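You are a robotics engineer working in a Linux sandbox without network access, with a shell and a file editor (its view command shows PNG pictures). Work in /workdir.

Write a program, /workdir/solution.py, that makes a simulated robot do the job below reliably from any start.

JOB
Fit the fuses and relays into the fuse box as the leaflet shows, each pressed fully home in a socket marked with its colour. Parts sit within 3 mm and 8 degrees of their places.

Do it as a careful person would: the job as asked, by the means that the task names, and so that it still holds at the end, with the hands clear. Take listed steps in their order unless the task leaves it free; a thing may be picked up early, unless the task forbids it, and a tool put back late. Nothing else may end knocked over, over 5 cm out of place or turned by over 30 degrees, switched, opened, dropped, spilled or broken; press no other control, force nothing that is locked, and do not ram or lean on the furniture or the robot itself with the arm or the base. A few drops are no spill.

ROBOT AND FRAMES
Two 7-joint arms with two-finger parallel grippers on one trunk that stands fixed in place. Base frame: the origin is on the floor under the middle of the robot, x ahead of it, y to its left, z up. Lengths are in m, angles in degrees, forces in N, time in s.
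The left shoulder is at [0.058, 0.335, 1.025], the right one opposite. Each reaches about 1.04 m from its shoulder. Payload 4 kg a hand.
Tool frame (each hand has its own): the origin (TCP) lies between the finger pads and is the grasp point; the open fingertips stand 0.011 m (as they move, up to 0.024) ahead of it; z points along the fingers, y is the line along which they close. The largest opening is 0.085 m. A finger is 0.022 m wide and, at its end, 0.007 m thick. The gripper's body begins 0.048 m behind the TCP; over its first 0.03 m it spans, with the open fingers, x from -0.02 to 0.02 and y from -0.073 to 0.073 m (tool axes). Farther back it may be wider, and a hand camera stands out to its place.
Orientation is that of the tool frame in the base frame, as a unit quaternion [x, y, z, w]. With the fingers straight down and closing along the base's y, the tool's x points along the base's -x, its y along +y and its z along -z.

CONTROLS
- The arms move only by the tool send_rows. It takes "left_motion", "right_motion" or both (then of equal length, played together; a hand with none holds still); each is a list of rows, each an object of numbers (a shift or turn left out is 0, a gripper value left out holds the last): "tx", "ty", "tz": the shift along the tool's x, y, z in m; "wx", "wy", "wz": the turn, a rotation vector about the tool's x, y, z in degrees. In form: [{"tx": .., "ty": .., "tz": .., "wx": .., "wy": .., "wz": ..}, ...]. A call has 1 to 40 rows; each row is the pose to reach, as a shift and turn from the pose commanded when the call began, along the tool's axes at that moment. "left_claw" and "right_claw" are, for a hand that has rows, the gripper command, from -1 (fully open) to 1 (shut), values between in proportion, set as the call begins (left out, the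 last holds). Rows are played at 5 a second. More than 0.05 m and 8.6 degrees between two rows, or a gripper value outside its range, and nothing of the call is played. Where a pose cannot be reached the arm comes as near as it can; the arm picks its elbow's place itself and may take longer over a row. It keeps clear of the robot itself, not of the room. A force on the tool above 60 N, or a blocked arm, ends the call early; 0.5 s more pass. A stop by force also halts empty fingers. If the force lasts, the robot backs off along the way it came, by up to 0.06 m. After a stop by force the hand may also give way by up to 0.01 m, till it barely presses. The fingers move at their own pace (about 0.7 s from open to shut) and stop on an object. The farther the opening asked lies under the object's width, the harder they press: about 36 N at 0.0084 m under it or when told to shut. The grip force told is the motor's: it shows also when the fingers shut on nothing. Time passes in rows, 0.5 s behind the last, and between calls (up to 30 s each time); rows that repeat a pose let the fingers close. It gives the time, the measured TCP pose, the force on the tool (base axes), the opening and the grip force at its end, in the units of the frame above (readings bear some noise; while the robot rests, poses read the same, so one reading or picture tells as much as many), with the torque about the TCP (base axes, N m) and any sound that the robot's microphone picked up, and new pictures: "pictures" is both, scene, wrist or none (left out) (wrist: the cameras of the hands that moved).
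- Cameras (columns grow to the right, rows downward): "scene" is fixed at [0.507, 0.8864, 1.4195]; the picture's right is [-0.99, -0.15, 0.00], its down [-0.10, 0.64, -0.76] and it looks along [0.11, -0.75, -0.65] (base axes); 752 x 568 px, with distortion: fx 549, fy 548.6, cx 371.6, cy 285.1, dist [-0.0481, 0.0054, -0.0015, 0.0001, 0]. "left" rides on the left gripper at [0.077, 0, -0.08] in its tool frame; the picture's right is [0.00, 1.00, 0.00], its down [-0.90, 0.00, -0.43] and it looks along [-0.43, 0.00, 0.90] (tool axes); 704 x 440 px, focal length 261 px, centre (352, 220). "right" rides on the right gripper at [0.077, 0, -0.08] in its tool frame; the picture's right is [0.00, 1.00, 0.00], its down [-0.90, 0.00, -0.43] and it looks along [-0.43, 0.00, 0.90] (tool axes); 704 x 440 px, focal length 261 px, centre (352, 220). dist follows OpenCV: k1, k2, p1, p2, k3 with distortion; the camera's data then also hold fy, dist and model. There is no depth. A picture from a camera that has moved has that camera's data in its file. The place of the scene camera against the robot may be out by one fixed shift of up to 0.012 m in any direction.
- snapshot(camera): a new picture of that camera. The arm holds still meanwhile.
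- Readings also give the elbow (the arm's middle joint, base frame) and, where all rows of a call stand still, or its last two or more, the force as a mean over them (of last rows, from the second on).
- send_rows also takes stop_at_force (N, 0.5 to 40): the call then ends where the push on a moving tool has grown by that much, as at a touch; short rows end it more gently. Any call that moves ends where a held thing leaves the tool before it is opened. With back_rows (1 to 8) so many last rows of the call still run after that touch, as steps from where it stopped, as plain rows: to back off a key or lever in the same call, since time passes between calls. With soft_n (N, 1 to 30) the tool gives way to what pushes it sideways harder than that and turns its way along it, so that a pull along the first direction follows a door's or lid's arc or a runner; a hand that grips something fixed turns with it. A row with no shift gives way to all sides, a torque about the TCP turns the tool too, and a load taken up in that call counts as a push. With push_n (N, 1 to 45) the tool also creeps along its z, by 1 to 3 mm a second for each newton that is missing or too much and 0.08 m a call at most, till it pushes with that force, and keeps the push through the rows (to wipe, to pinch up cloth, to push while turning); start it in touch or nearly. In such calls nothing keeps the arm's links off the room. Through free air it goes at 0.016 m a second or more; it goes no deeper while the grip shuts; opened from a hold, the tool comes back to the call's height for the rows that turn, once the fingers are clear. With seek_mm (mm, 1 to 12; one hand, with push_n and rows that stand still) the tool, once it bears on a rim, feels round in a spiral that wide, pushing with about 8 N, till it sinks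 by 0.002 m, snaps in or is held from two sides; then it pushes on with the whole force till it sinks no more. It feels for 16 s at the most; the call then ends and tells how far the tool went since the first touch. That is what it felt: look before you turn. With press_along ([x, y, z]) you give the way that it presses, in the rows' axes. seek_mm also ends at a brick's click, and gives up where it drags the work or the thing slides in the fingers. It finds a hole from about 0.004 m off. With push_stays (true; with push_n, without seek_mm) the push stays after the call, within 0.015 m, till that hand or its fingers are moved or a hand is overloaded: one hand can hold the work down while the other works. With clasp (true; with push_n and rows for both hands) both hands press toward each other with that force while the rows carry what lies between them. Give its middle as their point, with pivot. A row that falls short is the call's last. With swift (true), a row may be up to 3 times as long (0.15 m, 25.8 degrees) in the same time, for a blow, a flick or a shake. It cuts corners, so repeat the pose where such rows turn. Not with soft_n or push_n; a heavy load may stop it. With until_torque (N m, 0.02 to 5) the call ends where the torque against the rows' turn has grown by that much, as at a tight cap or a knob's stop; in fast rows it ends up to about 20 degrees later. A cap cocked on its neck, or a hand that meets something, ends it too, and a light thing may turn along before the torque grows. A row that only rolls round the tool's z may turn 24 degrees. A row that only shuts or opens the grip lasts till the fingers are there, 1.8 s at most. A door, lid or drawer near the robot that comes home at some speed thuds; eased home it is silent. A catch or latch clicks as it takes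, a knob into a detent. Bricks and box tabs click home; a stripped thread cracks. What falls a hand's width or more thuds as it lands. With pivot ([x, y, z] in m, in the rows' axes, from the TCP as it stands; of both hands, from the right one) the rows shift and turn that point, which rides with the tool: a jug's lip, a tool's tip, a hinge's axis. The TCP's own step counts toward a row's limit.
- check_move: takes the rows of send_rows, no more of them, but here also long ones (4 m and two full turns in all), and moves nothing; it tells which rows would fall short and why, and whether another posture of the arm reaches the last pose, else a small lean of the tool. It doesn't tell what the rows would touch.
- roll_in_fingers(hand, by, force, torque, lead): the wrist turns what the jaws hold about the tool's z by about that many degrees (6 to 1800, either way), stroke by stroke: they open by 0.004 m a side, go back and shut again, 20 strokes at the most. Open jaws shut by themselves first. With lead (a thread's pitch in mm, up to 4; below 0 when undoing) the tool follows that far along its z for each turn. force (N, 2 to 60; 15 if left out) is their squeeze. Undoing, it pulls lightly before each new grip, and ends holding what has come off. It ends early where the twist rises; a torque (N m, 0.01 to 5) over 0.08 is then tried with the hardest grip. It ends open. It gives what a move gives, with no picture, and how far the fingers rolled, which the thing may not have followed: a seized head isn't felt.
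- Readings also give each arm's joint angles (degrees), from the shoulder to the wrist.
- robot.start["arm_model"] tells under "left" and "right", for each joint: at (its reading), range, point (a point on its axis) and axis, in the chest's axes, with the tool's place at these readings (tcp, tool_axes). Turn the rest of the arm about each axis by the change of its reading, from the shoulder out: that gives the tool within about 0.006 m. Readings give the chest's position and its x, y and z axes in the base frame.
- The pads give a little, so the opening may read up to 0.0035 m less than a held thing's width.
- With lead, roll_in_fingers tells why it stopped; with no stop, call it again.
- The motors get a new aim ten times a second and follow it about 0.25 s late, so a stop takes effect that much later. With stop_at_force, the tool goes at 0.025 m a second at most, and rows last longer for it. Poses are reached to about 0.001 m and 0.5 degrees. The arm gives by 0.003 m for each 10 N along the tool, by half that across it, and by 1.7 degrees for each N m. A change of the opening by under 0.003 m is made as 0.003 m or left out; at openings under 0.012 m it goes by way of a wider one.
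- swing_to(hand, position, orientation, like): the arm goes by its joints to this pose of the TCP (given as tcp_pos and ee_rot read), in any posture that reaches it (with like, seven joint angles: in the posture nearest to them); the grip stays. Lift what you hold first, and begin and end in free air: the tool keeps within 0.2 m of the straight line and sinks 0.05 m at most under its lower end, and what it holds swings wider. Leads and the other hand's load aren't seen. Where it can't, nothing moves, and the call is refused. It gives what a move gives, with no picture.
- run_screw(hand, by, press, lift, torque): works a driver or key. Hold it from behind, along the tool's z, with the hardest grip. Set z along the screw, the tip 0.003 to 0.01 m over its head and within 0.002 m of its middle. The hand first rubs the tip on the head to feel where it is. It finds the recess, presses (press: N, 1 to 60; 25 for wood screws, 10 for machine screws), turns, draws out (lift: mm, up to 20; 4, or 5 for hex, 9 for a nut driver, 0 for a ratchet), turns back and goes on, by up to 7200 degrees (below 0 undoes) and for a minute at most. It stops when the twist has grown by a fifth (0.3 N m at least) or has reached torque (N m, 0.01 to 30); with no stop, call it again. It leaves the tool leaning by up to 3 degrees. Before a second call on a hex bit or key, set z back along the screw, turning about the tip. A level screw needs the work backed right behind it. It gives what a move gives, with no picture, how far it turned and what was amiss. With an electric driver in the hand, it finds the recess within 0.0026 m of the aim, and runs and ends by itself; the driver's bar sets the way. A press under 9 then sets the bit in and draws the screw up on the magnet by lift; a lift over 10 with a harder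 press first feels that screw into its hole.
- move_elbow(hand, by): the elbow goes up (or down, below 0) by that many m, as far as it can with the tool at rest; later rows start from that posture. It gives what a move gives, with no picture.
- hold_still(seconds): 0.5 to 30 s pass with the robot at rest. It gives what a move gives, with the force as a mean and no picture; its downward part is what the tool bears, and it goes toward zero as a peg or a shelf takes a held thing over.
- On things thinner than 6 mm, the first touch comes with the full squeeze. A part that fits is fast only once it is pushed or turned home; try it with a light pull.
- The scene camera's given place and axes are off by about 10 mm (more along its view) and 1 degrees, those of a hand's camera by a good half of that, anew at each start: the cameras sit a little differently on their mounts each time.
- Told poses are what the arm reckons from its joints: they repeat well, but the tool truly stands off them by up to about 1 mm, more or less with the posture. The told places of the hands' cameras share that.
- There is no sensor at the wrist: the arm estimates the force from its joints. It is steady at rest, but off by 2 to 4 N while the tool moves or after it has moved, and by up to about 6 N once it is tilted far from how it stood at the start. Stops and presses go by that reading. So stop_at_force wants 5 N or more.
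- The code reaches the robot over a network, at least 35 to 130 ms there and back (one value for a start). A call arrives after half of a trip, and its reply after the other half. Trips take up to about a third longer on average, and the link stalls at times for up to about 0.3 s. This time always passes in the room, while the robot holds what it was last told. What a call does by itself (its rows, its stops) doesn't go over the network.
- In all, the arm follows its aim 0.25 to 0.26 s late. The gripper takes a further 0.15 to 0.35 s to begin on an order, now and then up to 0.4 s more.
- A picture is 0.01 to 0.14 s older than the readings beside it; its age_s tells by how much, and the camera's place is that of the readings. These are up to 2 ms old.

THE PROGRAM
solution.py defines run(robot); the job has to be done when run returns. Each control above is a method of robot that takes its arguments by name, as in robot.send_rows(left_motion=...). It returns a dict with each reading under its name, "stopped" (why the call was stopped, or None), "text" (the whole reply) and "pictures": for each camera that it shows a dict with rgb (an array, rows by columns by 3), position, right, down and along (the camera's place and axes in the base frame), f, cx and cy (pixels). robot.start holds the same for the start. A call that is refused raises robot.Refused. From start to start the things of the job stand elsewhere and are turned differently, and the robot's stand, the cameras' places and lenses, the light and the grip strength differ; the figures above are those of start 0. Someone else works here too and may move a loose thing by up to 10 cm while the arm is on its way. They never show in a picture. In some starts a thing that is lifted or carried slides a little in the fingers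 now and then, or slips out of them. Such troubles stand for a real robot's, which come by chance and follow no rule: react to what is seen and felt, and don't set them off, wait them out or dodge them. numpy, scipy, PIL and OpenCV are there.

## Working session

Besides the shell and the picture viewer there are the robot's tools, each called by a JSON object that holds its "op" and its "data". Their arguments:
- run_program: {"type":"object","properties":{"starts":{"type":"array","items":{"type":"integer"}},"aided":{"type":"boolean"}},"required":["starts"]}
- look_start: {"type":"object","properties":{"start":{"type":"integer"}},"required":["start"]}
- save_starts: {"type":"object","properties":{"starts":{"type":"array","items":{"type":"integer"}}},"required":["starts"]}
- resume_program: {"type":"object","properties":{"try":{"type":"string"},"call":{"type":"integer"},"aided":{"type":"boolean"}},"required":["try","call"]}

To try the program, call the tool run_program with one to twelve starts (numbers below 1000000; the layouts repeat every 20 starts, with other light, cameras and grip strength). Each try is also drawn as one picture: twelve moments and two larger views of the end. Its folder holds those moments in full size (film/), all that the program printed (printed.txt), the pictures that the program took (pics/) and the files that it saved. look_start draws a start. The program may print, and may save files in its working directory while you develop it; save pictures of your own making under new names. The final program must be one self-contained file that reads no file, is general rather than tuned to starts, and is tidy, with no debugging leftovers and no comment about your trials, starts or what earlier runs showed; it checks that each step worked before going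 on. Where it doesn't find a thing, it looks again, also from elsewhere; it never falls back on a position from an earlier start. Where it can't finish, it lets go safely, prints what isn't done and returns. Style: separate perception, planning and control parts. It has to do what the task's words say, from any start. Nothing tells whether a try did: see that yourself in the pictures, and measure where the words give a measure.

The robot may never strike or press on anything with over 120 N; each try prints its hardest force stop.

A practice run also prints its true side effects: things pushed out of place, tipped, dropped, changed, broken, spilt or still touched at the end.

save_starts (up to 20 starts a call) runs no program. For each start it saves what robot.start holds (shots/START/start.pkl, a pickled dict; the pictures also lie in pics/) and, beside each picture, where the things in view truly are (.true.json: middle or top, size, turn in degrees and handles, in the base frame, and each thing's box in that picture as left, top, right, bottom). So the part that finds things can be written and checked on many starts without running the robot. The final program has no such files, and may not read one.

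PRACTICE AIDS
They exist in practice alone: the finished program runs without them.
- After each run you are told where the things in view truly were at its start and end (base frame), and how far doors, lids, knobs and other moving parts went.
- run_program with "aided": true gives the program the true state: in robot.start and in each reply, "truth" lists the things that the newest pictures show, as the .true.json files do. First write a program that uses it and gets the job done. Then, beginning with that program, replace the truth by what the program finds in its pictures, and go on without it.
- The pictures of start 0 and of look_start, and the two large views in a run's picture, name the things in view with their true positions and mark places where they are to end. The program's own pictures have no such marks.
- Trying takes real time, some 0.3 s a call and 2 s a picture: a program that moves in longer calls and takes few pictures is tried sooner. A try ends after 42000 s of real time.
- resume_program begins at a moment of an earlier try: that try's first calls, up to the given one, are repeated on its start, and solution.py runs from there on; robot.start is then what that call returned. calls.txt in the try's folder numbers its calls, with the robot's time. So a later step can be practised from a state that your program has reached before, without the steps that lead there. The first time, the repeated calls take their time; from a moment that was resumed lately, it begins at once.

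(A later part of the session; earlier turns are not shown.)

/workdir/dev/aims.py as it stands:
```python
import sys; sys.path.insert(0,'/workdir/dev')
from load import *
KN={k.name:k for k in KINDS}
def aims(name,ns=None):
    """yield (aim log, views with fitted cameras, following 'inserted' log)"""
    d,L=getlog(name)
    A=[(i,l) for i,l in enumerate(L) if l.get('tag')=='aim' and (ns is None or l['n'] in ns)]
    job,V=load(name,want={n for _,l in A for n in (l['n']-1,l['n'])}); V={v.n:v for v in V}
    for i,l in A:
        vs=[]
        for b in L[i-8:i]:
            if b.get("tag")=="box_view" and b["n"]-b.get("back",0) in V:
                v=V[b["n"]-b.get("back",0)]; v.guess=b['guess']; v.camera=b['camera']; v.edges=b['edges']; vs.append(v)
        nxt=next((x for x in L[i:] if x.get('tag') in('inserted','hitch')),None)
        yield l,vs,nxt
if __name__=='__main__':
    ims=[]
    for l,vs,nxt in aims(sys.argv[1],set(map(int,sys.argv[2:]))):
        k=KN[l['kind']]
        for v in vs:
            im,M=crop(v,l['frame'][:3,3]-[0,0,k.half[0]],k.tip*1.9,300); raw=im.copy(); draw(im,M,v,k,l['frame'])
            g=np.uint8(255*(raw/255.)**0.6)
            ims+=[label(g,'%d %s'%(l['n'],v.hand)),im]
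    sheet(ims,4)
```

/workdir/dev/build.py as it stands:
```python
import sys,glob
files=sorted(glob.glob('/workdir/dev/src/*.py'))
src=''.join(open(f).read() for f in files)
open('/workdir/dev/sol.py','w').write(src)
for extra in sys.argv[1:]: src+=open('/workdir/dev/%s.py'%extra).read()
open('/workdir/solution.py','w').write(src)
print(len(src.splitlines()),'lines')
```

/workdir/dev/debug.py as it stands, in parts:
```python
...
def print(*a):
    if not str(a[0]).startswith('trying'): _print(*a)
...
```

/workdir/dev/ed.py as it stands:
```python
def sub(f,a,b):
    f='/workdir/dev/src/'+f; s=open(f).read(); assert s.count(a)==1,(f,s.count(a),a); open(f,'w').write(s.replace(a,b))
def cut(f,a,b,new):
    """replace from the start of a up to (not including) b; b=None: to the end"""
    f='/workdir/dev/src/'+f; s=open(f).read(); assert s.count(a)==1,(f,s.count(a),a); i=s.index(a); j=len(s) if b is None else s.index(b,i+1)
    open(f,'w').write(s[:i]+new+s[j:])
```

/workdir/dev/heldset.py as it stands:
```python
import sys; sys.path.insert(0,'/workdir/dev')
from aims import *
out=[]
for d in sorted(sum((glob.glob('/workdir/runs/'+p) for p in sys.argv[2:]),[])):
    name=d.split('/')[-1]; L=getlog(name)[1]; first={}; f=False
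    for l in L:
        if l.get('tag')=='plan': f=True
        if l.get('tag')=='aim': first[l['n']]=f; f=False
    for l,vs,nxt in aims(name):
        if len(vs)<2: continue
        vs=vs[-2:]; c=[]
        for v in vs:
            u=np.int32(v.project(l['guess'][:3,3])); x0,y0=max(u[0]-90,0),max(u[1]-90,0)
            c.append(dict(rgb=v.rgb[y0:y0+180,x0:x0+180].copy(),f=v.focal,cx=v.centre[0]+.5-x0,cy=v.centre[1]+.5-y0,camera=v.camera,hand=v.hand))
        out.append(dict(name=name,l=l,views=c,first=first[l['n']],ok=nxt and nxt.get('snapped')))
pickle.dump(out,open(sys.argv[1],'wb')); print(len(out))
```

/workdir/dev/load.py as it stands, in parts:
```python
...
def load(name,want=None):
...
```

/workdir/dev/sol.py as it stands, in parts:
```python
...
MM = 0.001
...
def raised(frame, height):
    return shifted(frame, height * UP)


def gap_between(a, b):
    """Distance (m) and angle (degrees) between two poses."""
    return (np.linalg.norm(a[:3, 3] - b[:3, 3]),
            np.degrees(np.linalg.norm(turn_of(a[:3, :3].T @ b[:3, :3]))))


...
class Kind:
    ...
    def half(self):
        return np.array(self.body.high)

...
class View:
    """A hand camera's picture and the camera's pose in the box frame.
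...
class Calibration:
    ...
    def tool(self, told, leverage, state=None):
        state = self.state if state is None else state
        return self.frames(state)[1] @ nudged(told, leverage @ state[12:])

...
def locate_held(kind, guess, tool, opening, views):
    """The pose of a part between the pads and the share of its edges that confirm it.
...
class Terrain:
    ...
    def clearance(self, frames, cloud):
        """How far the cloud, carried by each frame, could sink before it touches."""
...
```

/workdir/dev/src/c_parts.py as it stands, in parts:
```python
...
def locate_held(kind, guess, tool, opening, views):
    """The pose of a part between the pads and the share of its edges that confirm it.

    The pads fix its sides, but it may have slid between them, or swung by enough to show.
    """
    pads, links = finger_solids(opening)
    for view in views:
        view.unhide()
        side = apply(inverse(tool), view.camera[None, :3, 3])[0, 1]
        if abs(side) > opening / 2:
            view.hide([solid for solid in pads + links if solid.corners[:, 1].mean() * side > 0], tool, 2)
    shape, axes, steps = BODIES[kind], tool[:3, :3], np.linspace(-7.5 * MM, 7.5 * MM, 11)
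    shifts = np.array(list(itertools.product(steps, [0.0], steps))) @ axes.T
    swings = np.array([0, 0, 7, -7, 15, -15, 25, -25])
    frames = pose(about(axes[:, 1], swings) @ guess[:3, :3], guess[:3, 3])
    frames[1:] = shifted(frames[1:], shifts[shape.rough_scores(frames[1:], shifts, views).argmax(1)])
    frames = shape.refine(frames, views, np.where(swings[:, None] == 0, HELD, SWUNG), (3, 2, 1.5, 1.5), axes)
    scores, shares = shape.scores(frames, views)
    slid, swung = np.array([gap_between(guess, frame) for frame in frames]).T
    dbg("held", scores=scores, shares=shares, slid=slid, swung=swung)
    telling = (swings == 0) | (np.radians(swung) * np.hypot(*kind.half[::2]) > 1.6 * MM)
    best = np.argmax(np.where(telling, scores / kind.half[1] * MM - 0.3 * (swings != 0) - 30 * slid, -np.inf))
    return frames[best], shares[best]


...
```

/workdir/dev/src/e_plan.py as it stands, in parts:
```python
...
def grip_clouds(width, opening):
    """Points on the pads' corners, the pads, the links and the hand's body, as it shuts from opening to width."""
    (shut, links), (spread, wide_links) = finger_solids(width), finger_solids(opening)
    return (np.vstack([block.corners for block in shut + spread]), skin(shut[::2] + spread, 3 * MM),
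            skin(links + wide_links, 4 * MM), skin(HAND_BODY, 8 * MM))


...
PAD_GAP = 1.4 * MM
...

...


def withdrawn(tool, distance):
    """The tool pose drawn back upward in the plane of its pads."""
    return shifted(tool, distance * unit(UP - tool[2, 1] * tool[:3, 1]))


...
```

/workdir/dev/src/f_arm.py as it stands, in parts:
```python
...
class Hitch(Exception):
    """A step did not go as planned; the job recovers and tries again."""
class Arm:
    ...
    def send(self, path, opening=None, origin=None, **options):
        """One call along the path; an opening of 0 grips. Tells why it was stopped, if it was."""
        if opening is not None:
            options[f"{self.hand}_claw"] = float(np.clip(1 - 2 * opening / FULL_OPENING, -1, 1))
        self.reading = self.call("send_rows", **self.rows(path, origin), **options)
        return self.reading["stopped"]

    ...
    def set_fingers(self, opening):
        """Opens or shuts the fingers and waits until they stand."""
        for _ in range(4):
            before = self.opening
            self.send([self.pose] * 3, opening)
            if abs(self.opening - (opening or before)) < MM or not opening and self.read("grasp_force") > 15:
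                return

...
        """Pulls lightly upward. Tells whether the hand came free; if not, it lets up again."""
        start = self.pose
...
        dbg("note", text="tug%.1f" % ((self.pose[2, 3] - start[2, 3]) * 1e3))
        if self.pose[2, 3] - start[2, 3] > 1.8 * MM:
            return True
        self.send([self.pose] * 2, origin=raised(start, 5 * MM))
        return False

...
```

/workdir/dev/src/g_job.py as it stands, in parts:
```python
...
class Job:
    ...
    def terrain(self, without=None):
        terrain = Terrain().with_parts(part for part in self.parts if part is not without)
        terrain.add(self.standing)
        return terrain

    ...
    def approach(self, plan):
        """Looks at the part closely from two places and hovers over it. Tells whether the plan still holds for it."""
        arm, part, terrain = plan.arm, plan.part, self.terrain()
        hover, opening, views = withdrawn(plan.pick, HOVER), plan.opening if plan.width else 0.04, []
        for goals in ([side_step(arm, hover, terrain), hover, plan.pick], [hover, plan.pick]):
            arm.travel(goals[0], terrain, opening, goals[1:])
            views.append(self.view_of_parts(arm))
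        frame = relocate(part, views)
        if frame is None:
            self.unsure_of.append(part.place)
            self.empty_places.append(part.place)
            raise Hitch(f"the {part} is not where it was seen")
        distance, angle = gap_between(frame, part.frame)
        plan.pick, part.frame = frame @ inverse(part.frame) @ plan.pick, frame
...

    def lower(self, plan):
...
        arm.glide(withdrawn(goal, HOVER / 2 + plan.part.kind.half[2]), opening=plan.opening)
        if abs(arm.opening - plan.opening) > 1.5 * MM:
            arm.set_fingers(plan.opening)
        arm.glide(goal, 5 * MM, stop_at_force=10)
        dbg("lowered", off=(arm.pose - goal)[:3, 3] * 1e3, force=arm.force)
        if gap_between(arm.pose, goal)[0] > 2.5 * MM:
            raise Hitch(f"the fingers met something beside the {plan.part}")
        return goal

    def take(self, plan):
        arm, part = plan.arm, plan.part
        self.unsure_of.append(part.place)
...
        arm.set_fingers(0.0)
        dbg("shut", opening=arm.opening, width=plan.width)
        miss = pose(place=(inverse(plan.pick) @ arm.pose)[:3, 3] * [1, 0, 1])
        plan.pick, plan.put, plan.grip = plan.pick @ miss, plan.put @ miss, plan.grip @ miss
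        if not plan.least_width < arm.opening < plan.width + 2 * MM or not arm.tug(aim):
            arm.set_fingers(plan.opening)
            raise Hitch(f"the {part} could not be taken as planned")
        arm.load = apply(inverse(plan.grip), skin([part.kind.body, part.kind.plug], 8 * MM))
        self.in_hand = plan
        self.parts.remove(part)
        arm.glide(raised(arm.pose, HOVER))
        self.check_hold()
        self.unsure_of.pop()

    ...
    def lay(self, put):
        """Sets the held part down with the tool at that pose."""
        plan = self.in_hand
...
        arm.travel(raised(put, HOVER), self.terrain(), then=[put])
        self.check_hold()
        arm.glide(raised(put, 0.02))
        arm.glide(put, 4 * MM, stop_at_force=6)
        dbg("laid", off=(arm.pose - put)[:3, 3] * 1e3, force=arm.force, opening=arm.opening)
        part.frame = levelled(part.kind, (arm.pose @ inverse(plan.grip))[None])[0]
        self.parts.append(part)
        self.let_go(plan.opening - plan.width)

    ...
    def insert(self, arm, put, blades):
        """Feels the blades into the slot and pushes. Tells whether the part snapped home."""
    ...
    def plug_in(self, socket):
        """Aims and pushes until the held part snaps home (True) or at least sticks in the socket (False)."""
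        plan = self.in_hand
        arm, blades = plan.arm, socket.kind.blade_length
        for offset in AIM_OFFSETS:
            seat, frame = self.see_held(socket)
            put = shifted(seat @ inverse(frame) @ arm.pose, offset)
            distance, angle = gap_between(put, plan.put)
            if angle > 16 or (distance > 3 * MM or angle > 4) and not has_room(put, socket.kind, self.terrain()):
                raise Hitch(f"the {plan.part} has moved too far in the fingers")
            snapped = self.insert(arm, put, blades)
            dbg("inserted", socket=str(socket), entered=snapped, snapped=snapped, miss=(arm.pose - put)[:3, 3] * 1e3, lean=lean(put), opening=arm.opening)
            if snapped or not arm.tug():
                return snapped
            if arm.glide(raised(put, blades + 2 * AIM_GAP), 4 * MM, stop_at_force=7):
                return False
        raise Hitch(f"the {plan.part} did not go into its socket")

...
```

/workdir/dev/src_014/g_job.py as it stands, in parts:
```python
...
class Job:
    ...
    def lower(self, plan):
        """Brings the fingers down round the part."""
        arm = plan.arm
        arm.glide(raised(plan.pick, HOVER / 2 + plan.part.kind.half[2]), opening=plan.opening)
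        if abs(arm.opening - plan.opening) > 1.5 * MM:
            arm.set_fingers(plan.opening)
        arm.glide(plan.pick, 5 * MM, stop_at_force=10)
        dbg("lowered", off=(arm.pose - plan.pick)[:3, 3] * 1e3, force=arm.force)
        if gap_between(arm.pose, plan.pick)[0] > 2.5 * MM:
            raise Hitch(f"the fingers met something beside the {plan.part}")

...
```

```bash
cd /workdir && python3 - <<'E'
import sys; sys.path.insert(0,'dev')
from ed import *
cut('e_plan.py','def off_ground(tool, width):','def withdrawn','''def off_ground(plan, tool, terrain):
    """The tool pose, raised if need be so that the pads do not scrape on anything as they shut or open."""
    pads = grip_clouds(plan.width, plan.opening)[1]
    return raised(tool, max(PAD_GAP - terrain.clearance(tool[None], pads)[0], 0))


''')
sub('g_job.py','''        return distance < 3 * MM and angle < 6

''','''        lift = gap_between(plan.pick, off_ground(plan, plan.pick, self.terrain(part)))[0]
        return distance < 3 * MM and angle < 6 and lift < 2.6 * MM

''')
sub('g_job.py','''        """Brings the fingers down round the part."""
        arm, goal = plan.arm, off_ground(plan.pick, plan.width)
''','''        """Brings the fingers down round the part. Gives the pose that the arm was sent to."""
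        arm, goal = plan.arm, off_ground(plan, plan.pick, self.terrain(plan.part))
''')
sub('g_job.py','''            raise Hitch(f"the fingers met something beside the {plan.part}")
''','''            raise Hitch(f"the fingers met something beside the {plan.part}")
        return goal
''')
sub('g_job.py','''        self.lower(plan)
        arm.set_fingers(0.0)
''','''        aim = self.lower(plan)
        arm.set_fingers(0.0)
''')
sub('g_job.py','or not arm.tug():\n            arm.set_fingers(plan.opening)','or not arm.tug(aim):\n            arm.set_fingers(plan.opening)')
sub('g_job.py','''        arm, part, put = plan.arm, plan.part, off_ground(put, plan.width)
''','''        arm, part, put = plan.arm, plan.part, off_ground(plan, put, self.terrain())
''')
sub('f_arm.py','''    def tug(self):
        """Pulls lightly upward. Tells whether the hand came free; if not, it lets up again."""
        start = self.pose
        self.send([raised(start, height * MM) for height in (2.5, 5, 5)])
''','''    def tug(self, origin=None):
        """Pulls lightly upward. Tells whether the hand came free; if not, it lets up again."""
        start = self.pose
        self.send([raised(start, height * MM) for height in (2.5, 5, 5)], origin=origin)
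''')
E
export OMP_NUM_THREADS=1 OPENBLAS_NUM_THREADS=1; python3 dev/build.py debug; (time python3 dev/kinsim.py 1 8) 2>&1 | tail -30
```

```text
2395 lines
start 1 cpu 36 calls 504 rows 2738 moves 10 drags 0 swings 0 elbows 15 nowatch 0 short 1 hitches []
start 8 cpu 39 calls 557 rows 2978 moves 13 drags 0 swings 1 elbows 12 nowatch 0 short 0 hitches []

real	1m15.220s
user	1m14.935s
sys	0m0.168s
```

```bash
cd /workdir && export OMP_NUM_THREADS=1 OPENBLAS_NUM_THREADS=1; (time python3 dev/heldset.py /tmp/held18.pkl '018_*' '015_*') 2>&1 | tail -4
cat > /tmp/he2.py <<'E'
import sys; sys.path.insert(0,'/workdir/dev')
from aims import *
rows=[]
for f in sys.argv[1:]:
  for e in pickle.load(open(f,'rb')):
    l=e['l']; k=KN[l['kind']]
    vs=[View(c,c['camera']) for c in e['views']]; log=[]; sol.dbg=lambda t,**kw: log.append(kw)
    fr,sh=locate_held(k,l['guess'],l['tool'],l['opening'],vs); h=log[0]
    rows.append(dict(name=e['name'],n=l['n'],kind=k.name,ok=e['ok'],first=e['first'],h=h,half=k.half))
pickle.dump(rows,open('/tmp/he2.pkl','wb'))
E
time python3 /tmp/he2.py /tmp/held18.pkl /tmp/held14.pkl
```

```text
real	0m0.401s
user	0m0.349s
sys	0m0.048sTraceback (most recent call last):
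  File "/tmp/he2.py", line 5, in <module>
    for e in pickle.load(open(f,'rb')):
                         ~~~~^^^^^^^^
FileNotFoundError: [Errno 2] No such file or directory: '/tmp/held18.pkl'

real	0m0.328s
user	0m0.300s
sys	0m0.028s
```

```bash
cd /workdir && export OMP_NUM_THREADS=1 OPENBLAS_NUM_THREADS=1; python3 dev/heldset.py /tmp/held18.pkl '018_*' '015_*' 2>&1 | tail -14; ls runs/018_start101 runs/015_start1 | head -30
```

```text
Traceback (most recent call last):
  File "/workdir/dev/heldset.py", line 5, in <module>
    name=d.split('/')[-1]; L=getlog(name)[1]; first={}; f=False
                             ~~~~~~^^^^^^
  File "/workdir/dev/load.py", line 7, in getlog
    d=glob.glob('/workdir/runs/'+name)[0]; L=pickle.load(open(d+'/log.pkl','rb'))
                                                         ~~~~^^^^^^^^^^^^^^^^^^^
FileNotFoundError: [Errno 2] No such file or directory: '/workdir/runs/015_start1/log.pkl'
runs/015_start1:
pics
printed.txt
solution.py

runs/018_start101:
calls.txt
film
film.png
log.pkl
pics
printed.txt
solution.py
```

```bash
cd /workdir && export OMP_NUM_THREADS=1 OPENBLAS_NUM_THREADS=1; python3 dev/heldset.py /tmp/held18.pkl '018_*' 2>&1 | tail -3; time python3 /tmp/he2.py /tmp/held18.pkl /tmp/held14.pkl
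python3 - <<'E'
import pickle,numpy as np
R=pickle.load(open('/tmp/he2.pkl','rb')); sw=np.array([0, 0, 7, -7, 15, -15, 25, -25]); print(len(R))
def pick(r,q):
    h=r['h']; tell=(sw==0)|(np.radians(h['swung'])*np.hypot(*r['half'][::2])>1.6e-3)
    v=np.where(tell,h['scores']/r['half'][1]*1e-3-0.3*(sw!=0)-30*h['slid']-q*(h['slid']/0.012)**4,-np.inf); return v.argmax(),v
for r in R:
    i,v=pick(r,0); j,_=pick(r,1); h=r['h']
    if h['slid'][i]>0.0035 or i!=j: print(r['name'],r['n'],r['kind'],'ok' if r['ok'] else 'FAIL','first' if r['first'] else '','slid %.1f sw %.0f v %.2f v0 %.2f'%(h['slid'][i]*1e3,h['swung'][i],v[i],v[0]),'->' , '' if i==j else 'slid %.1f sw %.0f'%(h['slid'][j]*1e3,h['swung'][j]))
E
```

```text
164
312
018_start105 804 fuse FAIL first slid 11.3 sw 15 v 1.97 v0 1.89 -> slid 0.4 sw 0
018_start110 297 relay FAIL first slid 3.8 sw 0 v 2.47 v0 0.89 -> 
013_start13 174 relay FAIL first slid 4.6 sw 30 v 1.27 v0 0.52 -> 
014_start0 1060 fuse ok first slid 10.9 sw 0 v 1.94 v0 1.59 -> slid 0.6 sw 0
014_start14 1955 fuse ok first slid 3.9 sw 0 v 1.90 v0 0.57 -> 
014_start2 410 relay FAIL first slid 6.1 sw 0 v 2.54 v0 0.92 -> 
014_start2 442 relay FAIL  slid 8.2 sw 0 v 2.17 v0 0.33 -> 
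014_start4 335 relay FAIL first slid 8.4 sw 6 v 1.73 v0 0.12 -> 
014_start4 351 relay FAIL  slid 3.7 sw 14 v 2.02 v0 1.95 -> 
014_start6 934 fuse ok first slid 11.7 sw 15 v 1.39 v0 1.09 -> slid 0.3 sw 0
real	0m5.638s
user	0m5.499s
sys	0m0.080s
```

```bash
cd /workdir && python3 - <<'E'
import sys; sys.path.insert(0,'dev')
from ed import *
sub('c_parts.py','''    best = np.argmax(np.where(telling, scores / kind.half[1] * MM - 0.3 * (swings != 0) - 30 * slid, -np.inf))
''','''    worths = scores / kind.half[1] * MM - 0.3 * (swings != 0) - (slid / 0.01) ** 2
    best = np.argmax(np.where(telling, worths, -np.inf))
''')
E
python3 dev/build.py debug
```

```text
2396 lines
```

{"op": "run_program", "data": {"starts": [200,202,203,204,206,207,208,213,214,216]}}

```text
start 200: the program ran to its end; ended at 1352 s after 1036 calls; force stops 1, the hardest at 90 N; side effects: none; picture: runs/020_start200/film.png
truly, at the start (base frame, m): ten amp fuse middle [0.557, 0.112, 0.748], turned -102.0 degrees; fifteen amp fuse middle [0.713, 0.551, 0.743], turned 63.0 degrees; five amp fuse middle [0.714, 0.503, 0.743], turned -132.0 degrees; twenty amp fuse middle [0.815, 0.402, 0.748], turned 110.0 degrees; thirty amp fuse middle [0.689, 0.314, 0.748], turned 10.0 degrees; fifteen amp fuse middle [0.758, 0.232, 0.748], turned 116.0 degrees; ten amp fuse middle [0.805, 0.36, 0.748], turned 27.0 degrees; thirty amp fuse middle [0.613, 0.45, 0.748], turned 115.0 degrees; five amp fuse middle [0.635, 0.382, 0.748], turned 97.0 degrees; twenty amp fuse middle [0.788, 0.266, 0.748], turned 76.0 degrees; large forty amp fuse middle [0.732, -0.172, 0.749], turned -31.0 degrees; large sixty amp fuse middle [0.51, -0.2, 0.744], turned -11.0 degrees; large fifty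 amp fuse middle [0.798, -0.147, 0.749], turned 149.0 degrees; large forty amp fuse middle [0.65, -0.275, 0.749], turned 77.0 degrees; horn relay middle [0.562, -0.14, 0.759], turned -167.0 degrees; fan relay middle [0.746, -0.279, 0.759], turned 166.0 degrees
truly, at the end (base frame, m): ten amp fuse middle [0.639, 0.17, 0.794], turned -90.0 degrees; fifteen amp fuse middle [0.685, 0.17, 0.794], turned 90.0 degrees; five amp fuse middle [0.638, 0.118, 0.794], turned 90.0 degrees; twenty amp fuse middle [0.639, 0.092, 0.794], turned 90.0 degrees; thirty amp fuse middle [0.685, 0.118, 0.794], turned 91.0 degrees; fifteen amp fuse middle [0.639, 0.144, 0.794], turned 90.0 degrees; ten amp fuse middle [0.685, 0.144, 0.794], turned 90.0 degrees; thirty amp fuse middle [0.638, 0.066, 0.794], turned 90.0 degrees; five amp fuse middle [0.684, 0.092, 0.794], turned 91.0 degrees; twenty amp fuse middle [0.684, 0.066, 0.794], turned 90.0 degrees; large forty amp fuse middle [0.641, 0.014, 0.802], turned -89.0 degrees; large sixty amp fuse middle [0.64, -0.016, 0.801], turned -90.0 degrees; large fifty amp fuse middle [0.691, 0.014, 0.802], turned -90.0 degrees; large forty amp fuse middle [0.691, -0.016, 0.801], turned -89.0 degrees; horn relay middle [0.743, 0.16, 0.805], turned -180.0 degrees; fan relay middle [0.742, 0.1, 0.804], turned 179.0 degrees
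calls 1036 cpu 118 wall 1805 hitches 3

start 202: the program ran to its end; ended at 1645 s after 1252 calls; force stops 0; side effects: none; picture: runs/020_start202/film.png
truly, at the start (base frame, m): ten amp fuse middle [0.64, 0.371, 0.748], turned 165.0 degrees; fifteen amp fuse middle [0.518, 0.103, 0.743], turned -165.0 degrees; five amp fuse middle [0.694, 0.261, 0.748], turned -135.0 degrees; twenty amp fuse middle [0.513, 0.061, 0.743], turned -170.0 degrees; thirty amp fuse middle [0.642, 0.283, 0.748], turned -144.0 degrees; fifteen amp fuse middle [0.797, 0.364, 0.748], turned -114.0 degrees; ten amp fuse middle [0.683, 0.303, 0.748], turned 169.0 degrees; thirty amp fuse middle [0.809, 0.091, 0.748], turned 103.0 degrees; five amp fuse middle [0.73, 0.419, 0.748], turned 27.0 degrees; twenty amp fuse middle [0.656, 0.196, 0.748], turned 171.0 degrees; large forty amp fuse middle [0.776, -0.251, 0.749], turned 21.0 degrees; large sixty amp fuse middle [0.806, -0.053, 0.749], turned -5.0 degrees; large fifty amp fuse middle [0.558, -0.303, 0.749], turned 107.0 degrees; large forty amp fuse middle [0.728, -0.148, 0.749], turned -86.0 degrees; horn relay middle [0.632, -0.374, 0.759], turned 42.0 degrees; fan relay middle [0.742, -0.298, 0.759], turned 153.0 degrees
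truly, at the end (base frame, m): ten amp fuse middle [0.684, 0.094, 0.794], turned 90.0 degrees; fifteen amp fuse middle [0.684, 0.12, 0.794], turned 90.0 degrees; five amp fuse middle [0.638, 0.068, 0.794], turned 90.0 degrees; twenty amp fuse middle [0.684, 0.016, 0.794], turned 90.0 degrees; thirty amp fuse middle [0.638, 0.016, 0.794], turned 91.0 degrees; fifteen amp fuse middle [0.638, 0.094, 0.794], turned 91.0 degrees; ten amp fuse middle [0.638, 0.12, 0.794], turned 91.0 degrees; thirty amp fuse middle [0.684, 0.068, 0.794], turned 90.0 degrees; five amp fuse middle [0.684, 0.042, 0.794], turned -90.0 degrees; twenty amp fuse middle [0.638, 0.042, 0.794], turned 90.0 degrees; large forty amp fuse middle [0.64, -0.036, 0.802], turned -90.0 degrees; large sixty amp fuse middle [0.64, -0.066, 0.802], turned -89.0 degrees; large fifty amp fuse middle [0.691, -0.036, 0.802], turned -90.0 degrees; large forty amp fuse middle [0.69, -0.066, 0.802], turned -89.0 degrees; horn relay middle [0.742, 0.11, 0.804], turned -179.0 degrees; fan relay middle [0.742, 0.05, 0.804], turned 180.0 degrees
calls 1252 cpu 196 wall 2195 hitches 6

start 203: the program ran to its end; ended at 560 s after 460 calls; force stops 0; side effects: none; picture: runs/020_start203/film.png
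truly, at the start (base frame, m): ten amp fuse middle [0.756, 0.269, 0.748], turned -131.0 degrees; fifteen amp fuse middle [0.766, 0.236, 0.748], turned 18.0 degrees; five amp fuse middle [0.821, -0.018, 0.748], turned 160.0 degrees; twenty amp fuse middle [0.769, 0.347, 0.748], turned -50.0 degrees; thirty amp fuse middle [0.659, 0.374, 0.748], turned -168.0 degrees; fifteen amp fuse middle [0.554, 0.287, 0.748], turned -7.0 degrees; ten amp fuse middle [0.802, 0.363, 0.748], turned 45.0 degrees; thirty amp fuse middle [0.789, 0.406, 0.743], turned 66.0 degrees; five amp fuse middle [0.801, 0.315, 0.748], turned -65.0 degrees; twenty amp fuse middle [0.515, 0.172, 0.743], turned 127.0 degrees; large forty amp fuse middle [0.583, -0.413, 0.749], turned 77.0 degrees; large sixty amp fuse middle [0.558, -0.308, 0.749], turned -167.0 degrees; large fifty amp fuse middle [0.776, -0.31, 0.749], turned 177.0 degrees; large forty amp fuse middle [0.584, -0.348, 0.749], turned -87.0 degrees; horn relay middle [0.511, -0.429, 0.755], turned -156.0 degrees; fan relay middle [0.651, -0.371, 0.759], turned 5.0 degrees
truly, at the end (base frame, m): ten amp fuse middle [0.756, 0.269, 0.748], turned -131.0 degrees; fifteen amp fuse middle [0.767, 0.236, 0.748], turned 18.0 degrees; five amp fuse middle [0.565, 0.112, 0.748], turned 106.0 degrees; thirty amp fuse middle [0.659, 0.374, 0.748], turned -168.0 degrees; thirty amp fuse middle [0.789, 0.406, 0.743], turned 66.0 degrees; five amp fuse middle [0.801, 0.315, 0.748], turned -65.0 degrees; twenty amp fuse middle [0.515, 0.172, 0.743], turned 127.0 degrees; large forty amp fuse middle [0.583, -0.413, 0.749], turned 77.0 degrees; large sixty amp fuse middle [0.558, -0.308, 0.749], turned -167.0 degrees; large fifty amp fuse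 middle [0.776, -0.31, 0.749], turned 177.0 degrees; large forty amp fuse middle [0.584, -0.348, 0.749], turned -87.0 degrees; horn relay middle [0.511, -0.429, 0.755], turned -156.0 degrees; fan relay middle [0.742, 0.0, 0.804], turned 180.0 degrees; fog relay middle [0.742, -0.06, 0.804], turned -180.0 degrees; pump relay middle [0.742, -0.12, 0.804], turned -179.0 degrees; fuse box middle [0.69, -0.03, 0.771], turned -90.0 degrees
too many hitches
calls 460 cpu 153 wall 779 hitches 15

start 204: the program ran to its end; ended at 1350 s after 979 calls; force stops 0; side effects: none; picture: runs/020_start204/film.png
truly, at the start (base frame, m): ten amp fuse middle [0.775, 0.292, 0.748], turned 159.0 degrees; fifteen amp fuse middle [0.557, 0.323, 0.748], turned 163.0 degrees; five amp fuse middle [0.557, 0.019, 0.748], turned 135.0 degrees; twenty amp fuse middle [0.793, 0.329, 0.748], turned 72.0 degrees; thirty amp fuse middle [0.785, 0.203, 0.748], turned -139.0 degrees; fifteen amp fuse middle [0.553, 0.062, 0.748], turned 67.0 degrees; ten amp fuse middle [0.707, 0.372, 0.748], turned 113.0 degrees; thirty amp fuse middle [0.758, 0.259, 0.748], turned 6.0 degrees; five amp fuse middle [0.686, 0.166, 0.748], turned -142.0 degrees; twenty amp fuse middle [0.545, 0.25, 0.748], turned 150.0 degrees; large forty amp fuse middle [0.698, -0.189, 0.749], turned -84.0 degrees; large sixty amp fuse middle [0.798, -0.252, 0.749], turned 134.0 degrees; large fifty amp fuse middle [0.641, -0.405, 0.749], turned 166.0 degrees; large forty amp fuse middle [0.573, -0.319, 0.749], turned 6.0 degrees; horn relay middle [0.793, -0.328, 0.759], turned -135.0 degrees; fan relay middle [0.748, -0.208, 0.759], turned -26.0 degrees
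truly, at the end (base frame, m): ten amp fuse middle [0.639, 0.07, 0.794], turned 90.0 degrees; fifteen amp fuse middle [0.685, 0.07, 0.794], turned 90.0 degrees; five amp fuse middle [0.684, -0.008, 0.794], turned 90.0 degrees; twenty amp fuse middle [0.685, -0.034, 0.794], turned 90.0 degrees; thirty amp fuse middle [0.638, -0.034, 0.794], turned -90.0 degrees; fifteen amp fuse middle [0.639, 0.044, 0.794], turned 90.0 degrees; ten amp fuse middle [0.684, 0.044, 0.794], turned 89.0 degrees; thirty amp fuse middle [0.684, 0.018, 0.794], turned 90.0 degrees; five amp fuse middle [0.639, 0.018, 0.794], turned 90.0 degrees; twenty amp fuse middle [0.638, -0.008, 0.794], turned 89.0 degrees; large forty amp fuse middle [0.69, -0.116, 0.802], turned -90.0 degrees; large sixty amp fuse middle [0.64, -0.116, 0.801], turned -90.0 degrees; large fifty amp fuse middle [0.69, -0.086, 0.802], turned -90.0 degrees; large forty amp fuse middle [0.64, -0.086, 0.802], turned -90.0 degrees; horn relay middle [0.742, 0.06, 0.804], turned -179.0 degrees; fan relay middle [0.742, 0.0, 0.804], turned -180.0 degrees
calls 979 cpu 103 wall 1850 hitches 1

start 206: the program ran to its end; ended at 571 s after 460 calls; force stops 0; side effects: none; picture: runs/020_start206/film.png
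truly, at the start (base frame, m): ten amp fuse middle [0.748, 0.312, 0.748], turned -65.0 degrees; fifteen amp fuse middle [0.796, 0.471, 0.748], turned 30.0 degrees; five amp fuse middle [0.626, 0.445, 0.748], turned 60.0 degrees; twenty amp fuse middle [0.551, 0.249, 0.748], turned 47.0 degrees; thirty amp fuse middle [0.774, 0.234, 0.748], turned 52.0 degrees; fifteen amp fuse middle [0.735, 0.468, 0.748], turned -85.0 degrees; ten amp fuse middle [0.685, 0.457, 0.748], turned -104.0 degrees; thirty amp fuse middle [0.571, 0.468, 0.748], turned -79.0 degrees; five amp fuse middle [0.568, 0.379, 0.748], turned 22.0 degrees; twenty amp fuse middle [0.516, 0.29, 0.743], turned -136.0 degrees; large forty amp fuse middle [0.739, -0.153, 0.749], turned 142.0 degrees; large sixty amp fuse middle [0.55, -0.163, 0.749], turned -88.0 degrees; large fifty amp fuse middle [0.77, -0.284, 0.749], turned -81.0 degrees; large forty amp fuse middle [0.764, -0.099, 0.749], turned -137.0 degrees; horn relay middle [0.688, -0.333, 0.761], turned 111.0 degrees; fan relay middle [0.557, 0.013, 0.759], turned -107.0 degrees
truly, at the end (base frame, m): ten amp fuse middle [0.748, 0.312, 0.748], turned -65.0 degrees; fifteen amp fuse middle [0.796, 0.471, 0.748], turned 30.0 degrees; five amp fuse middle [0.626, 0.445, 0.748], turned 60.0 degrees; twenty amp fuse middle [0.551, 0.249, 0.748], turned 47.0 degrees; thirty amp fuse middle [0.807, 0.29, 0.748], turned -15.0 degrees; fifteen amp fuse middle [0.735, 0.468, 0.748], turned -85.0 degrees; ten amp fuse middle [0.685, 0.457, 0.748], turned -104.0 degrees; thirty amp fuse middle [0.571, 0.468, 0.748], turned -79.0 degrees; five amp fuse middle [0.568, 0.379, 0.748], turned 22.0 degrees; twenty amp fuse middle [0.516, 0.29, 0.743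], turned -136.0 degrees; large forty amp fuse middle [0.739, -0.153, 0.749], turned 142.0 degrees; large sixty amp fuse middle [0.55, -0.163, 0.749], turned -88.0 degrees; large fifty amp fuse middle [0.77, -0.284, 0.749], turned -81.0 degrees; large forty amp fuse middle [0.764, -0.099, 0.749], turned -137.0 degrees; horn relay middle [0.688, -0.333, 0.761], turned 111.0 degrees; fan relay middle [0.742, 0.1, 0.804], turned 90.0 degrees
too many hitches
calls 460 cpu 189 wall 787 hitches 15

start 207: the program ran to its end; ended at 1440 s after 1096 calls; force stops 0; side effects: none; picture: runs/020_start207/film.png
truly, at the start (base frame, m): ten amp fuse middle [0.705, 0.207, 0.748], turned -77.0 degrees; fifteen amp fuse middle [0.565, 0.144, 0.748], turned 136.0 degrees; five amp fuse middle [0.551, 0.35, 0.748], turned -22.0 degrees; twenty amp fuse middle [0.759, 0.289, 0.748], turned -90.0 degrees; thirty amp fuse middle [0.578, 0.246, 0.748], turned -87.0 degrees; fifteen amp fuse middle [0.813, 0.031, 0.748], turned 120.0 degrees; ten amp fuse middle [0.699, 0.279, 0.748], turned 61.0 degrees; thirty amp fuse middle [0.571, 0.298, 0.748], turned -95.0 degrees; five amp fuse middle [0.573, 0.347, 0.748], turned 150.0 degrees; twenty amp fuse middle [0.703, 0.168, 0.748], turned -30.0 degrees; large forty amp fuse middle [0.643, -0.248, 0.749], turned 117.0 degrees; large sixty amp fuse middle [0.555, -0.159, 0.749], turned -8.0 degrees; large fifty amp fuse middle [0.586, -0.279, 0.749], turned -98.0 degrees; large forty amp fuse middle [0.779, -0.24, 0.749], turned -58.0 degrees; horn relay middle [0.555, -0.22, 0.759], turned -117.0 degrees; fan relay middle [0.71, -0.464, 0.758], turned -88.0 degrees
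truly, at the end (base frame, m): ten amp fuse middle [0.684, 0.044, 0.794], turned 90.0 degrees; fifteen amp fuse middle [0.638, 0.044, 0.794], turned 90.0 degrees; five amp fuse middle [0.638, 0.018, 0.794], turned 90.0 degrees; twenty amp fuse middle [0.638, -0.008, 0.794], turned 90.0 degrees; thirty amp fuse middle [0.684, 0.018, 0.794], turned 91.0 degrees; fifteen amp fuse middle [0.684, 0.07, 0.794], turned 89.0 degrees; ten amp fuse middle [0.638, 0.07, 0.794], turned 90.0 degrees; thirty amp fuse middle [0.638, -0.034, 0.794], turned 90.0 degrees; five amp fuse middle [0.684, -0.008, 0.794], turned 90.0 degrees; twenty amp fuse middle [0.684, -0.034, 0.794], turned 90.0 degrees; large forty amp fuse middle [0.69, -0.116, 0.802], turned -90.0 degrees; large sixty amp fuse middle [0.64, -0.116, 0.802], turned -90.0 degrees; large fifty amp fuse middle [0.69, -0.086, 0.801], turned -90.0 degrees; large forty amp fuse middle [0.64, -0.086, 0.802], turned -91.0 degrees; horn relay middle [0.742, 0.06, 0.804], turned -180.0 degrees; fan relay middle [0.742, 0.0, 0.804], turned -179.0 degrees
calls 1096 cpu 158 wall 1898 hitches 6

start 208: the program ran to its end; ended at 1407 s after 1033 calls; force stops 0; side effects: none; picture: runs/020_start208/film.png
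truly, at the start (base frame, m): ten amp fuse middle [0.564, 0.467, 0.748], turned -90.0 degrees; fifteen amp fuse middle [0.793, 0.394, 0.748], turned 91.0 degrees; five amp fuse middle [0.824, 0.303, 0.748], turned -12.0 degrees; twenty amp fuse middle [0.785, 0.329, 0.748], turned -93.0 degrees; thirty amp fuse middle [0.556, 0.317, 0.748], turned -108.0 degrees; fifteen amp fuse middle [0.57, 0.423, 0.748], turned 115.0 degrees; ten amp fuse middle [0.668, 0.571, 0.748], turned -1.0 degrees; thirty amp fuse middle [0.626, 0.507, 0.748], turned -150.0 degrees; five amp fuse middle [0.752, 0.419, 0.748], turned -38.0 degrees; twenty amp fuse middle [0.787, 0.448, 0.748], turned 3.0 degrees; large forty amp fuse middle [0.766, -0.072, 0.749], turned -72.0 degrees; large sixty amp fuse middle [0.558, 0.251, 0.749], turned 160.0 degrees; large fifty amp fuse middle [0.753, -0.135, 0.749], turned -49.0 degrees; large forty amp fuse middle [0.559, 0.061, 0.749], turned 70.0 degrees; horn relay middle [0.728, -0.022, 0.759], turned 84.0 degrees; fan relay middle [0.816, -0.059, 0.759], turned -73.0 degrees
truly, at the end (base frame, m): ten amp fuse middle [0.684, 0.244, 0.794], turned 90.0 degrees; fifteen amp fuse middle [0.639, 0.244, 0.794], turned 90.0 degrees; five amp fuse middle [0.684, 0.192, 0.794], turned 90.0 degrees; twenty amp fuse middle [0.638, 0.192, 0.794], turned 91.0 degrees; thirty amp fuse middle [0.639, 0.166, 0.794], turned 90.0 degrees; fifteen amp fuse middle [0.684, 0.27, 0.794], turned 90.0 degrees; ten amp fuse middle [0.639, 0.27, 0.794], turned 90.0 degrees; thirty amp fuse middle [0.684, 0.218, 0.795], turned 90.0 degrees; five amp fuse middle [0.638, 0.218, 0.794], turned 90.0 degrees; twenty amp fuse middle [0.684, 0.166, 0.794], turned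 90.0 degrees; large forty amp fuse middle [0.64, 0.114, 0.801], turned -90.0 degrees; large sixty amp fuse middle [0.64, 0.084, 0.802], turned -89.0 degrees; large fifty amp fuse middle [0.69, 0.114, 0.802], turned 90.0 degrees; large forty amp fuse middle [0.69, 0.084, 0.802], turned -91.0 degrees; horn relay middle [0.742, 0.26, 0.804], turned 180.0 degrees; fan relay middle [0.742, 0.2, 0.804], turned 179.0 degrees
calls 1033 cpu 123 wall 1904 hitches 2

start 213: the program ran to its end; ended at 1207 s after 908 calls; force stops 0; side effects: none; picture: runs/020_start213/film.png
truly, at the start (base frame, m): ten amp fuse middle [0.629, 0.058, 0.748], turned -169.0 degrees; fifteen amp fuse middle [0.702, 0.088, 0.748], turned 179.0 degrees; five amp fuse middle [0.56, 0.209, 0.748], turned -158.0 degrees; twenty amp fuse middle [0.582, 0.123, 0.748], turned 16.0 degrees; thirty amp fuse middle [0.638, 0.237, 0.748], turned -31.0 degrees; fifteen amp fuse middle [0.813, 0.028, 0.748], turned 103.0 degrees; ten amp fuse middle [0.735, 0.276, 0.748], turned 80.0 degrees; thirty amp fuse middle [0.504, 0.112, 0.743], turned 75.0 degrees; five amp fuse middle [0.821, 0.163, 0.748], turned 36.0 degrees; twenty amp fuse middle [0.755, 0.244, 0.748], turned 99.0 degrees; large forty amp fuse middle [0.761, -0.428, 0.749], turned -124.0 degrees; large sixty amp fuse middle [0.726, -0.435, 0.749], turned -99.0 degrees; large fifty amp fuse middle [0.641, -0.426, 0.749], turned -138.0 degrees; large forty amp fuse middle [0.781, -0.606, 0.744], turned -96.0 degrees; horn relay middle [0.76, -0.334, 0.759], turned 75.0 degrees; fan relay middle [0.561, -0.454, 0.759], turned 42.0 degrees
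truly, at the end (base frame, m): ten amp fuse middle [0.638, -0.03, 0.794], turned 90.0 degrees; fifteen amp fuse middle [0.638, -0.056, 0.794], turned 90.0 degrees; five amp fuse middle [0.638, -0.082, 0.794], turned 89.0 degrees; twenty amp fuse middle [0.684, -0.134, 0.794], turned -91.0 degrees; thirty amp fuse middle [0.639, -0.134, 0.794], turned 90.0 degrees; fifteen amp fuse middle [0.684, -0.03, 0.794], turned 91.0 degrees; ten amp fuse middle [0.685, -0.056, 0.794], turned 89.0 degrees; thirty amp fuse middle [0.685, -0.082, 0.794], turned 90.0 degrees; five amp fuse middle [0.684, -0.108, 0.794], turned 89.0 degrees; twenty amp fuse middle [0.638, -0.108, 0.794], turned 90.0 degrees; large forty amp fuse middle [0.69, -0.216, 0.801], turned -90.0 degrees; large sixty amp fuse middle [0.641, -0.216, 0.802], turned -90.0 degrees; large fifty amp fuse middle [0.69, -0.186, 0.802], turned -90.0 degrees; large forty amp fuse middle [0.641, -0.186, 0.802], turned -90.0 degrees; horn relay middle [0.742, -0.04, 0.804], turned 180.0 degrees; fan relay middle [0.742, -0.1, 0.804], turned -180.0 degrees
calls 908 cpu 93 wall 1662 hitches 1

start 214: the program ran to its end; ended at 1578 s after 1151 calls; force stops 0; side effects: none; picture: runs/020_start214/film.png
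truly, at the start (base frame, m): ten amp fuse middle [0.76, 0.133, 0.748], turned 2.0 degrees; fifteen amp fuse middle [0.688, 0.159, 0.748], turned 155.0 degrees; five amp fuse middle [0.563, 0.057, 0.748], turned 32.0 degrees; twenty amp fuse middle [0.766, 0.198, 0.748], turned -163.0 degrees; thirty amp fuse middle [0.513, 0.014, 0.743], turned 68.0 degrees; fifteen amp fuse middle [0.779, 0.326, 0.748], turned 24.0 degrees; ten amp fuse middle [0.739, 0.422, 0.743], turned 19.0 degrees; thirty amp fuse middle [0.707, 0.213, 0.748], turned 4.0 degrees; five amp fuse middle [0.549, 0.374, 0.748], turned -21.0 degrees; twenty amp fuse middle [0.592, 0.374, 0.748], turned -174.0 degrees; large forty amp fuse middle [0.759, -0.308, 0.749], turned 162.0 degrees; large sixty amp fuse middle [0.68, -0.432, 0.749], turned 176.0 degrees; large fifty amp fuse middle [0.748, -0.205, 0.749], turned -139.0 degrees; large forty amp fuse middle [0.549, -0.051, 0.749], turned 86.0 degrees; horn relay middle [0.562, -0.261, 0.759], turned 91.0 degrees; fan relay middle [0.645, -0.303, 0.759], turned 107.0 degrees
truly, at the end (base frame, m): ten amp fuse middle [0.639, 0.07, 0.794], turned 90.0 degrees; fifteen amp fuse middle [0.639, 0.044, 0.794], turned 90.0 degrees; five amp fuse middle [0.684, -0.008, 0.794], turned 90.0 degrees; thirty amp fuse middle [0.638, -0.034, 0.794], turned -90.0 degrees; fifteen amp fuse middle [0.685, 0.07, 0.794], turned 90.0 degrees; ten amp fuse middle [0.685, 0.044, 0.794], turned 90.0 degrees; thirty amp fuse middle [0.685, 0.018, 0.794], turned 90.0 degrees; five amp fuse middle [0.639, 0.018, 0.794], turned 90.0 degrees; twenty amp fuse middle [0.638, -0.008, 0.794], turned 90.0 degrees; large forty amp fuse middle [0.641, -0.086, 0.802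], turned -89.0 degrees; large sixty amp fuse middle [0.641, -0.116, 0.801], turned -90.0 degrees; horn relay middle [0.742, 0.06, 0.804], turned -180.0 degrees; fan relay middle [0.742, 0.0, 0.805], turned 180.0 degrees; fog relay middle [0.742, -0.06, 0.804], turned 180.0 degrees; pump relay middle [0.742, -0.12, 0.804], turned 180.0 degrees
calls 1151 cpu 132 wall 2246 hitches 4

start 216: the program ran to its end; ended at 1468 s after 1070 calls; force stops 0; side effects: none; picture: runs/020_start216/film.png
truly, at the start (base frame, m): ten amp fuse middle [0.758, 0.404, 0.748], turned 98.0 degrees; fifteen amp fuse middle [0.693, 0.436, 0.748], turned -135.0 degrees; five amp fuse middle [0.641, 0.329, 0.748], turned -40.0 degrees; twenty amp fuse middle [0.627, 0.28, 0.748], turned -44.0 degrees; thirty amp fuse middle [0.762, 0.237, 0.748], turned -30.0 degrees; fifteen amp fuse middle [0.788, 0.421, 0.748], turned -23.0 degrees; ten amp fuse middle [0.625, 0.429, 0.748], turned -64.0 degrees; thirty amp fuse middle [0.766, 0.275, 0.748], turned -150.0 degrees; five amp fuse middle [0.556, 0.349, 0.748], turned 17.0 degrees; twenty amp fuse middle [0.55, 0.27, 0.748], turned 163.0 degrees; large forty amp fuse middle [0.783, -0.109, 0.749], turned -171.0 degrees; large sixty amp fuse middle [0.548, -0.318, 0.749], turned -88.0 degrees; large fifty amp fuse middle [0.802, -0.374, 0.744], turned 93.0 degrees; large forty amp fuse middle [0.774, -0.177, 0.749], turned -9.0 degrees; horn relay middle [0.545, 0.063, 0.761], turned 7.0 degrees; fan relay middle [0.581, -0.157, 0.759], turned 67.0 degrees
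truly, at the end (base frame, m): ten amp fuse middle [0.639, 0.17, 0.794], turned 90.0 degrees; fifteen amp fuse middle [0.639, 0.144, 0.794], turned 89.0 degrees; five amp fuse middle [0.684, 0.092, 0.794], turned 90.0 degrees; twenty amp fuse middle [0.638, 0.092, 0.794], turned 91.0 degrees; thirty amp fuse middle [0.685, 0.118, 0.794], turned 90.0 degrees; fifteen amp fuse middle [0.684, 0.17, 0.794], turned 90.0 degrees; ten amp fuse middle [0.684, 0.144, 0.794], turned 89.0 degrees; thirty amp fuse middle [0.639, 0.066, 0.794], turned 90.0 degrees; five amp fuse middle [0.639, 0.118, 0.795], turned 89.0 degrees; twenty amp fuse middle [0.685, 0.066, 0.794], turned 90.0 degrees; large forty amp fuse middle [0.69, -0.016, 0.802], turned -90.0 degrees; large sixty amp fuse middle [0.64, -0.016, 0.801], turned -89.0 degrees; large fifty amp fuse middle [0.69, 0.014, 0.802], turned -90.0 degrees; large forty amp fuse middle [0.641, 0.014, 0.802], turned -90.0 degrees; horn relay middle [0.742, 0.16, 0.804], turned 180.0 degrees; fan relay middle [0.742, 0.1, 0.804], turned 180.0 degrees
calls 1070 cpu 159 wall 1955 hitches 5
```

```bash
cd /workdir && cat dev/bad.sh; bash dev/bad.sh 020_start203 020_start206 020_start200 2>&1 | cut -c1-260
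```

```text
for r in "$@"; do echo "== $r"; python3 /workdir/dev/evs.py $r | grep -e HITCH -e BLOCKED -e STOP -e PRESS -e DRAG -e WEAK -e DROPPED -e SURVEY | sed -E 's/ ELBOW[lr][0-9]+//g; s/ ~?-?[0-9]+\.[0-9]:-?[0-9]+//g' | cut -c1-${W:-480}; done
== 020_start203
 SURVEY@95:18 
203 FIT green relay r (-56 -344 -16)[h7 t54 up>h0 t36 dn] hov0.77 0.8mm 0d low z0.4 w28.1/27.8 tug5.5 r107 l122 aim@225 0.69 (-0.2 -0.0 -1.3)(-0.0 -0.1 0.0)* IN miss(0.3 -0.3 1.1) r82 l147 seat 0.3 0.66 HITCH@242 there is no way to take the grey relay SURVEY@2
== 020_start206
 SURVEY@91:18 
220 MOVE green fuse l (82 160 -13)[h52 t18 up>h-0 t18 up] hov0.82 0.6mm 0d low z-0.1 w19.2/19.0 tug5.2 lai z-0.7 HITCH@237 there is no way to take the grey relay SURVEY@256:15 HITCH@256 there is no way to take the grey relay SURVEY@272:15 HITCH@272 there is no
== 020_start200
 SURVEY@92:18 
260 FIT grey relay r (49 -313 -15)[h60 t48 up>h0 t42 dn] hov0.79 0.7mm 0d low z-0.7 w28.0/27.8 tug4.7 r79 l122 aim@281 0.76 (-0.4 0.1 -0.5)(0.0 -0.5 -0.0) STOP@294 BLOCKED miss(0.5 -0.1 5.3) tug0.1 r84 l199 seat 4.7 0.75* PRESS*(1.8 -0.5 1.7) 
493 MOVE yellow fuse l (100 196 -13)[h31 t20 up>h-45 t20 up] hov0.45 0.6mm 0d HITCH@500 the yellow fuse is not where it was seen SURVEY@517:10 
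944 MOVE red fuse l (-129 48 -12)[h84 t0 dn>h31 t0 up] hov0.73 1.6mm 0d low z0.2 w0.0/19.0 HITCH@957 the red fuse could not be taken as planned SURVEY@973:1 
973 MOVE red fuse l (-135 42 -15)[h-110 t0 up>h-20 t0 up] hov0.77 0.8mm 0d low z0.4 STOP@984 w5.1/22.7 HITCH@985 the red fuse could not be taken as planned SURVEY@1002:1 
```

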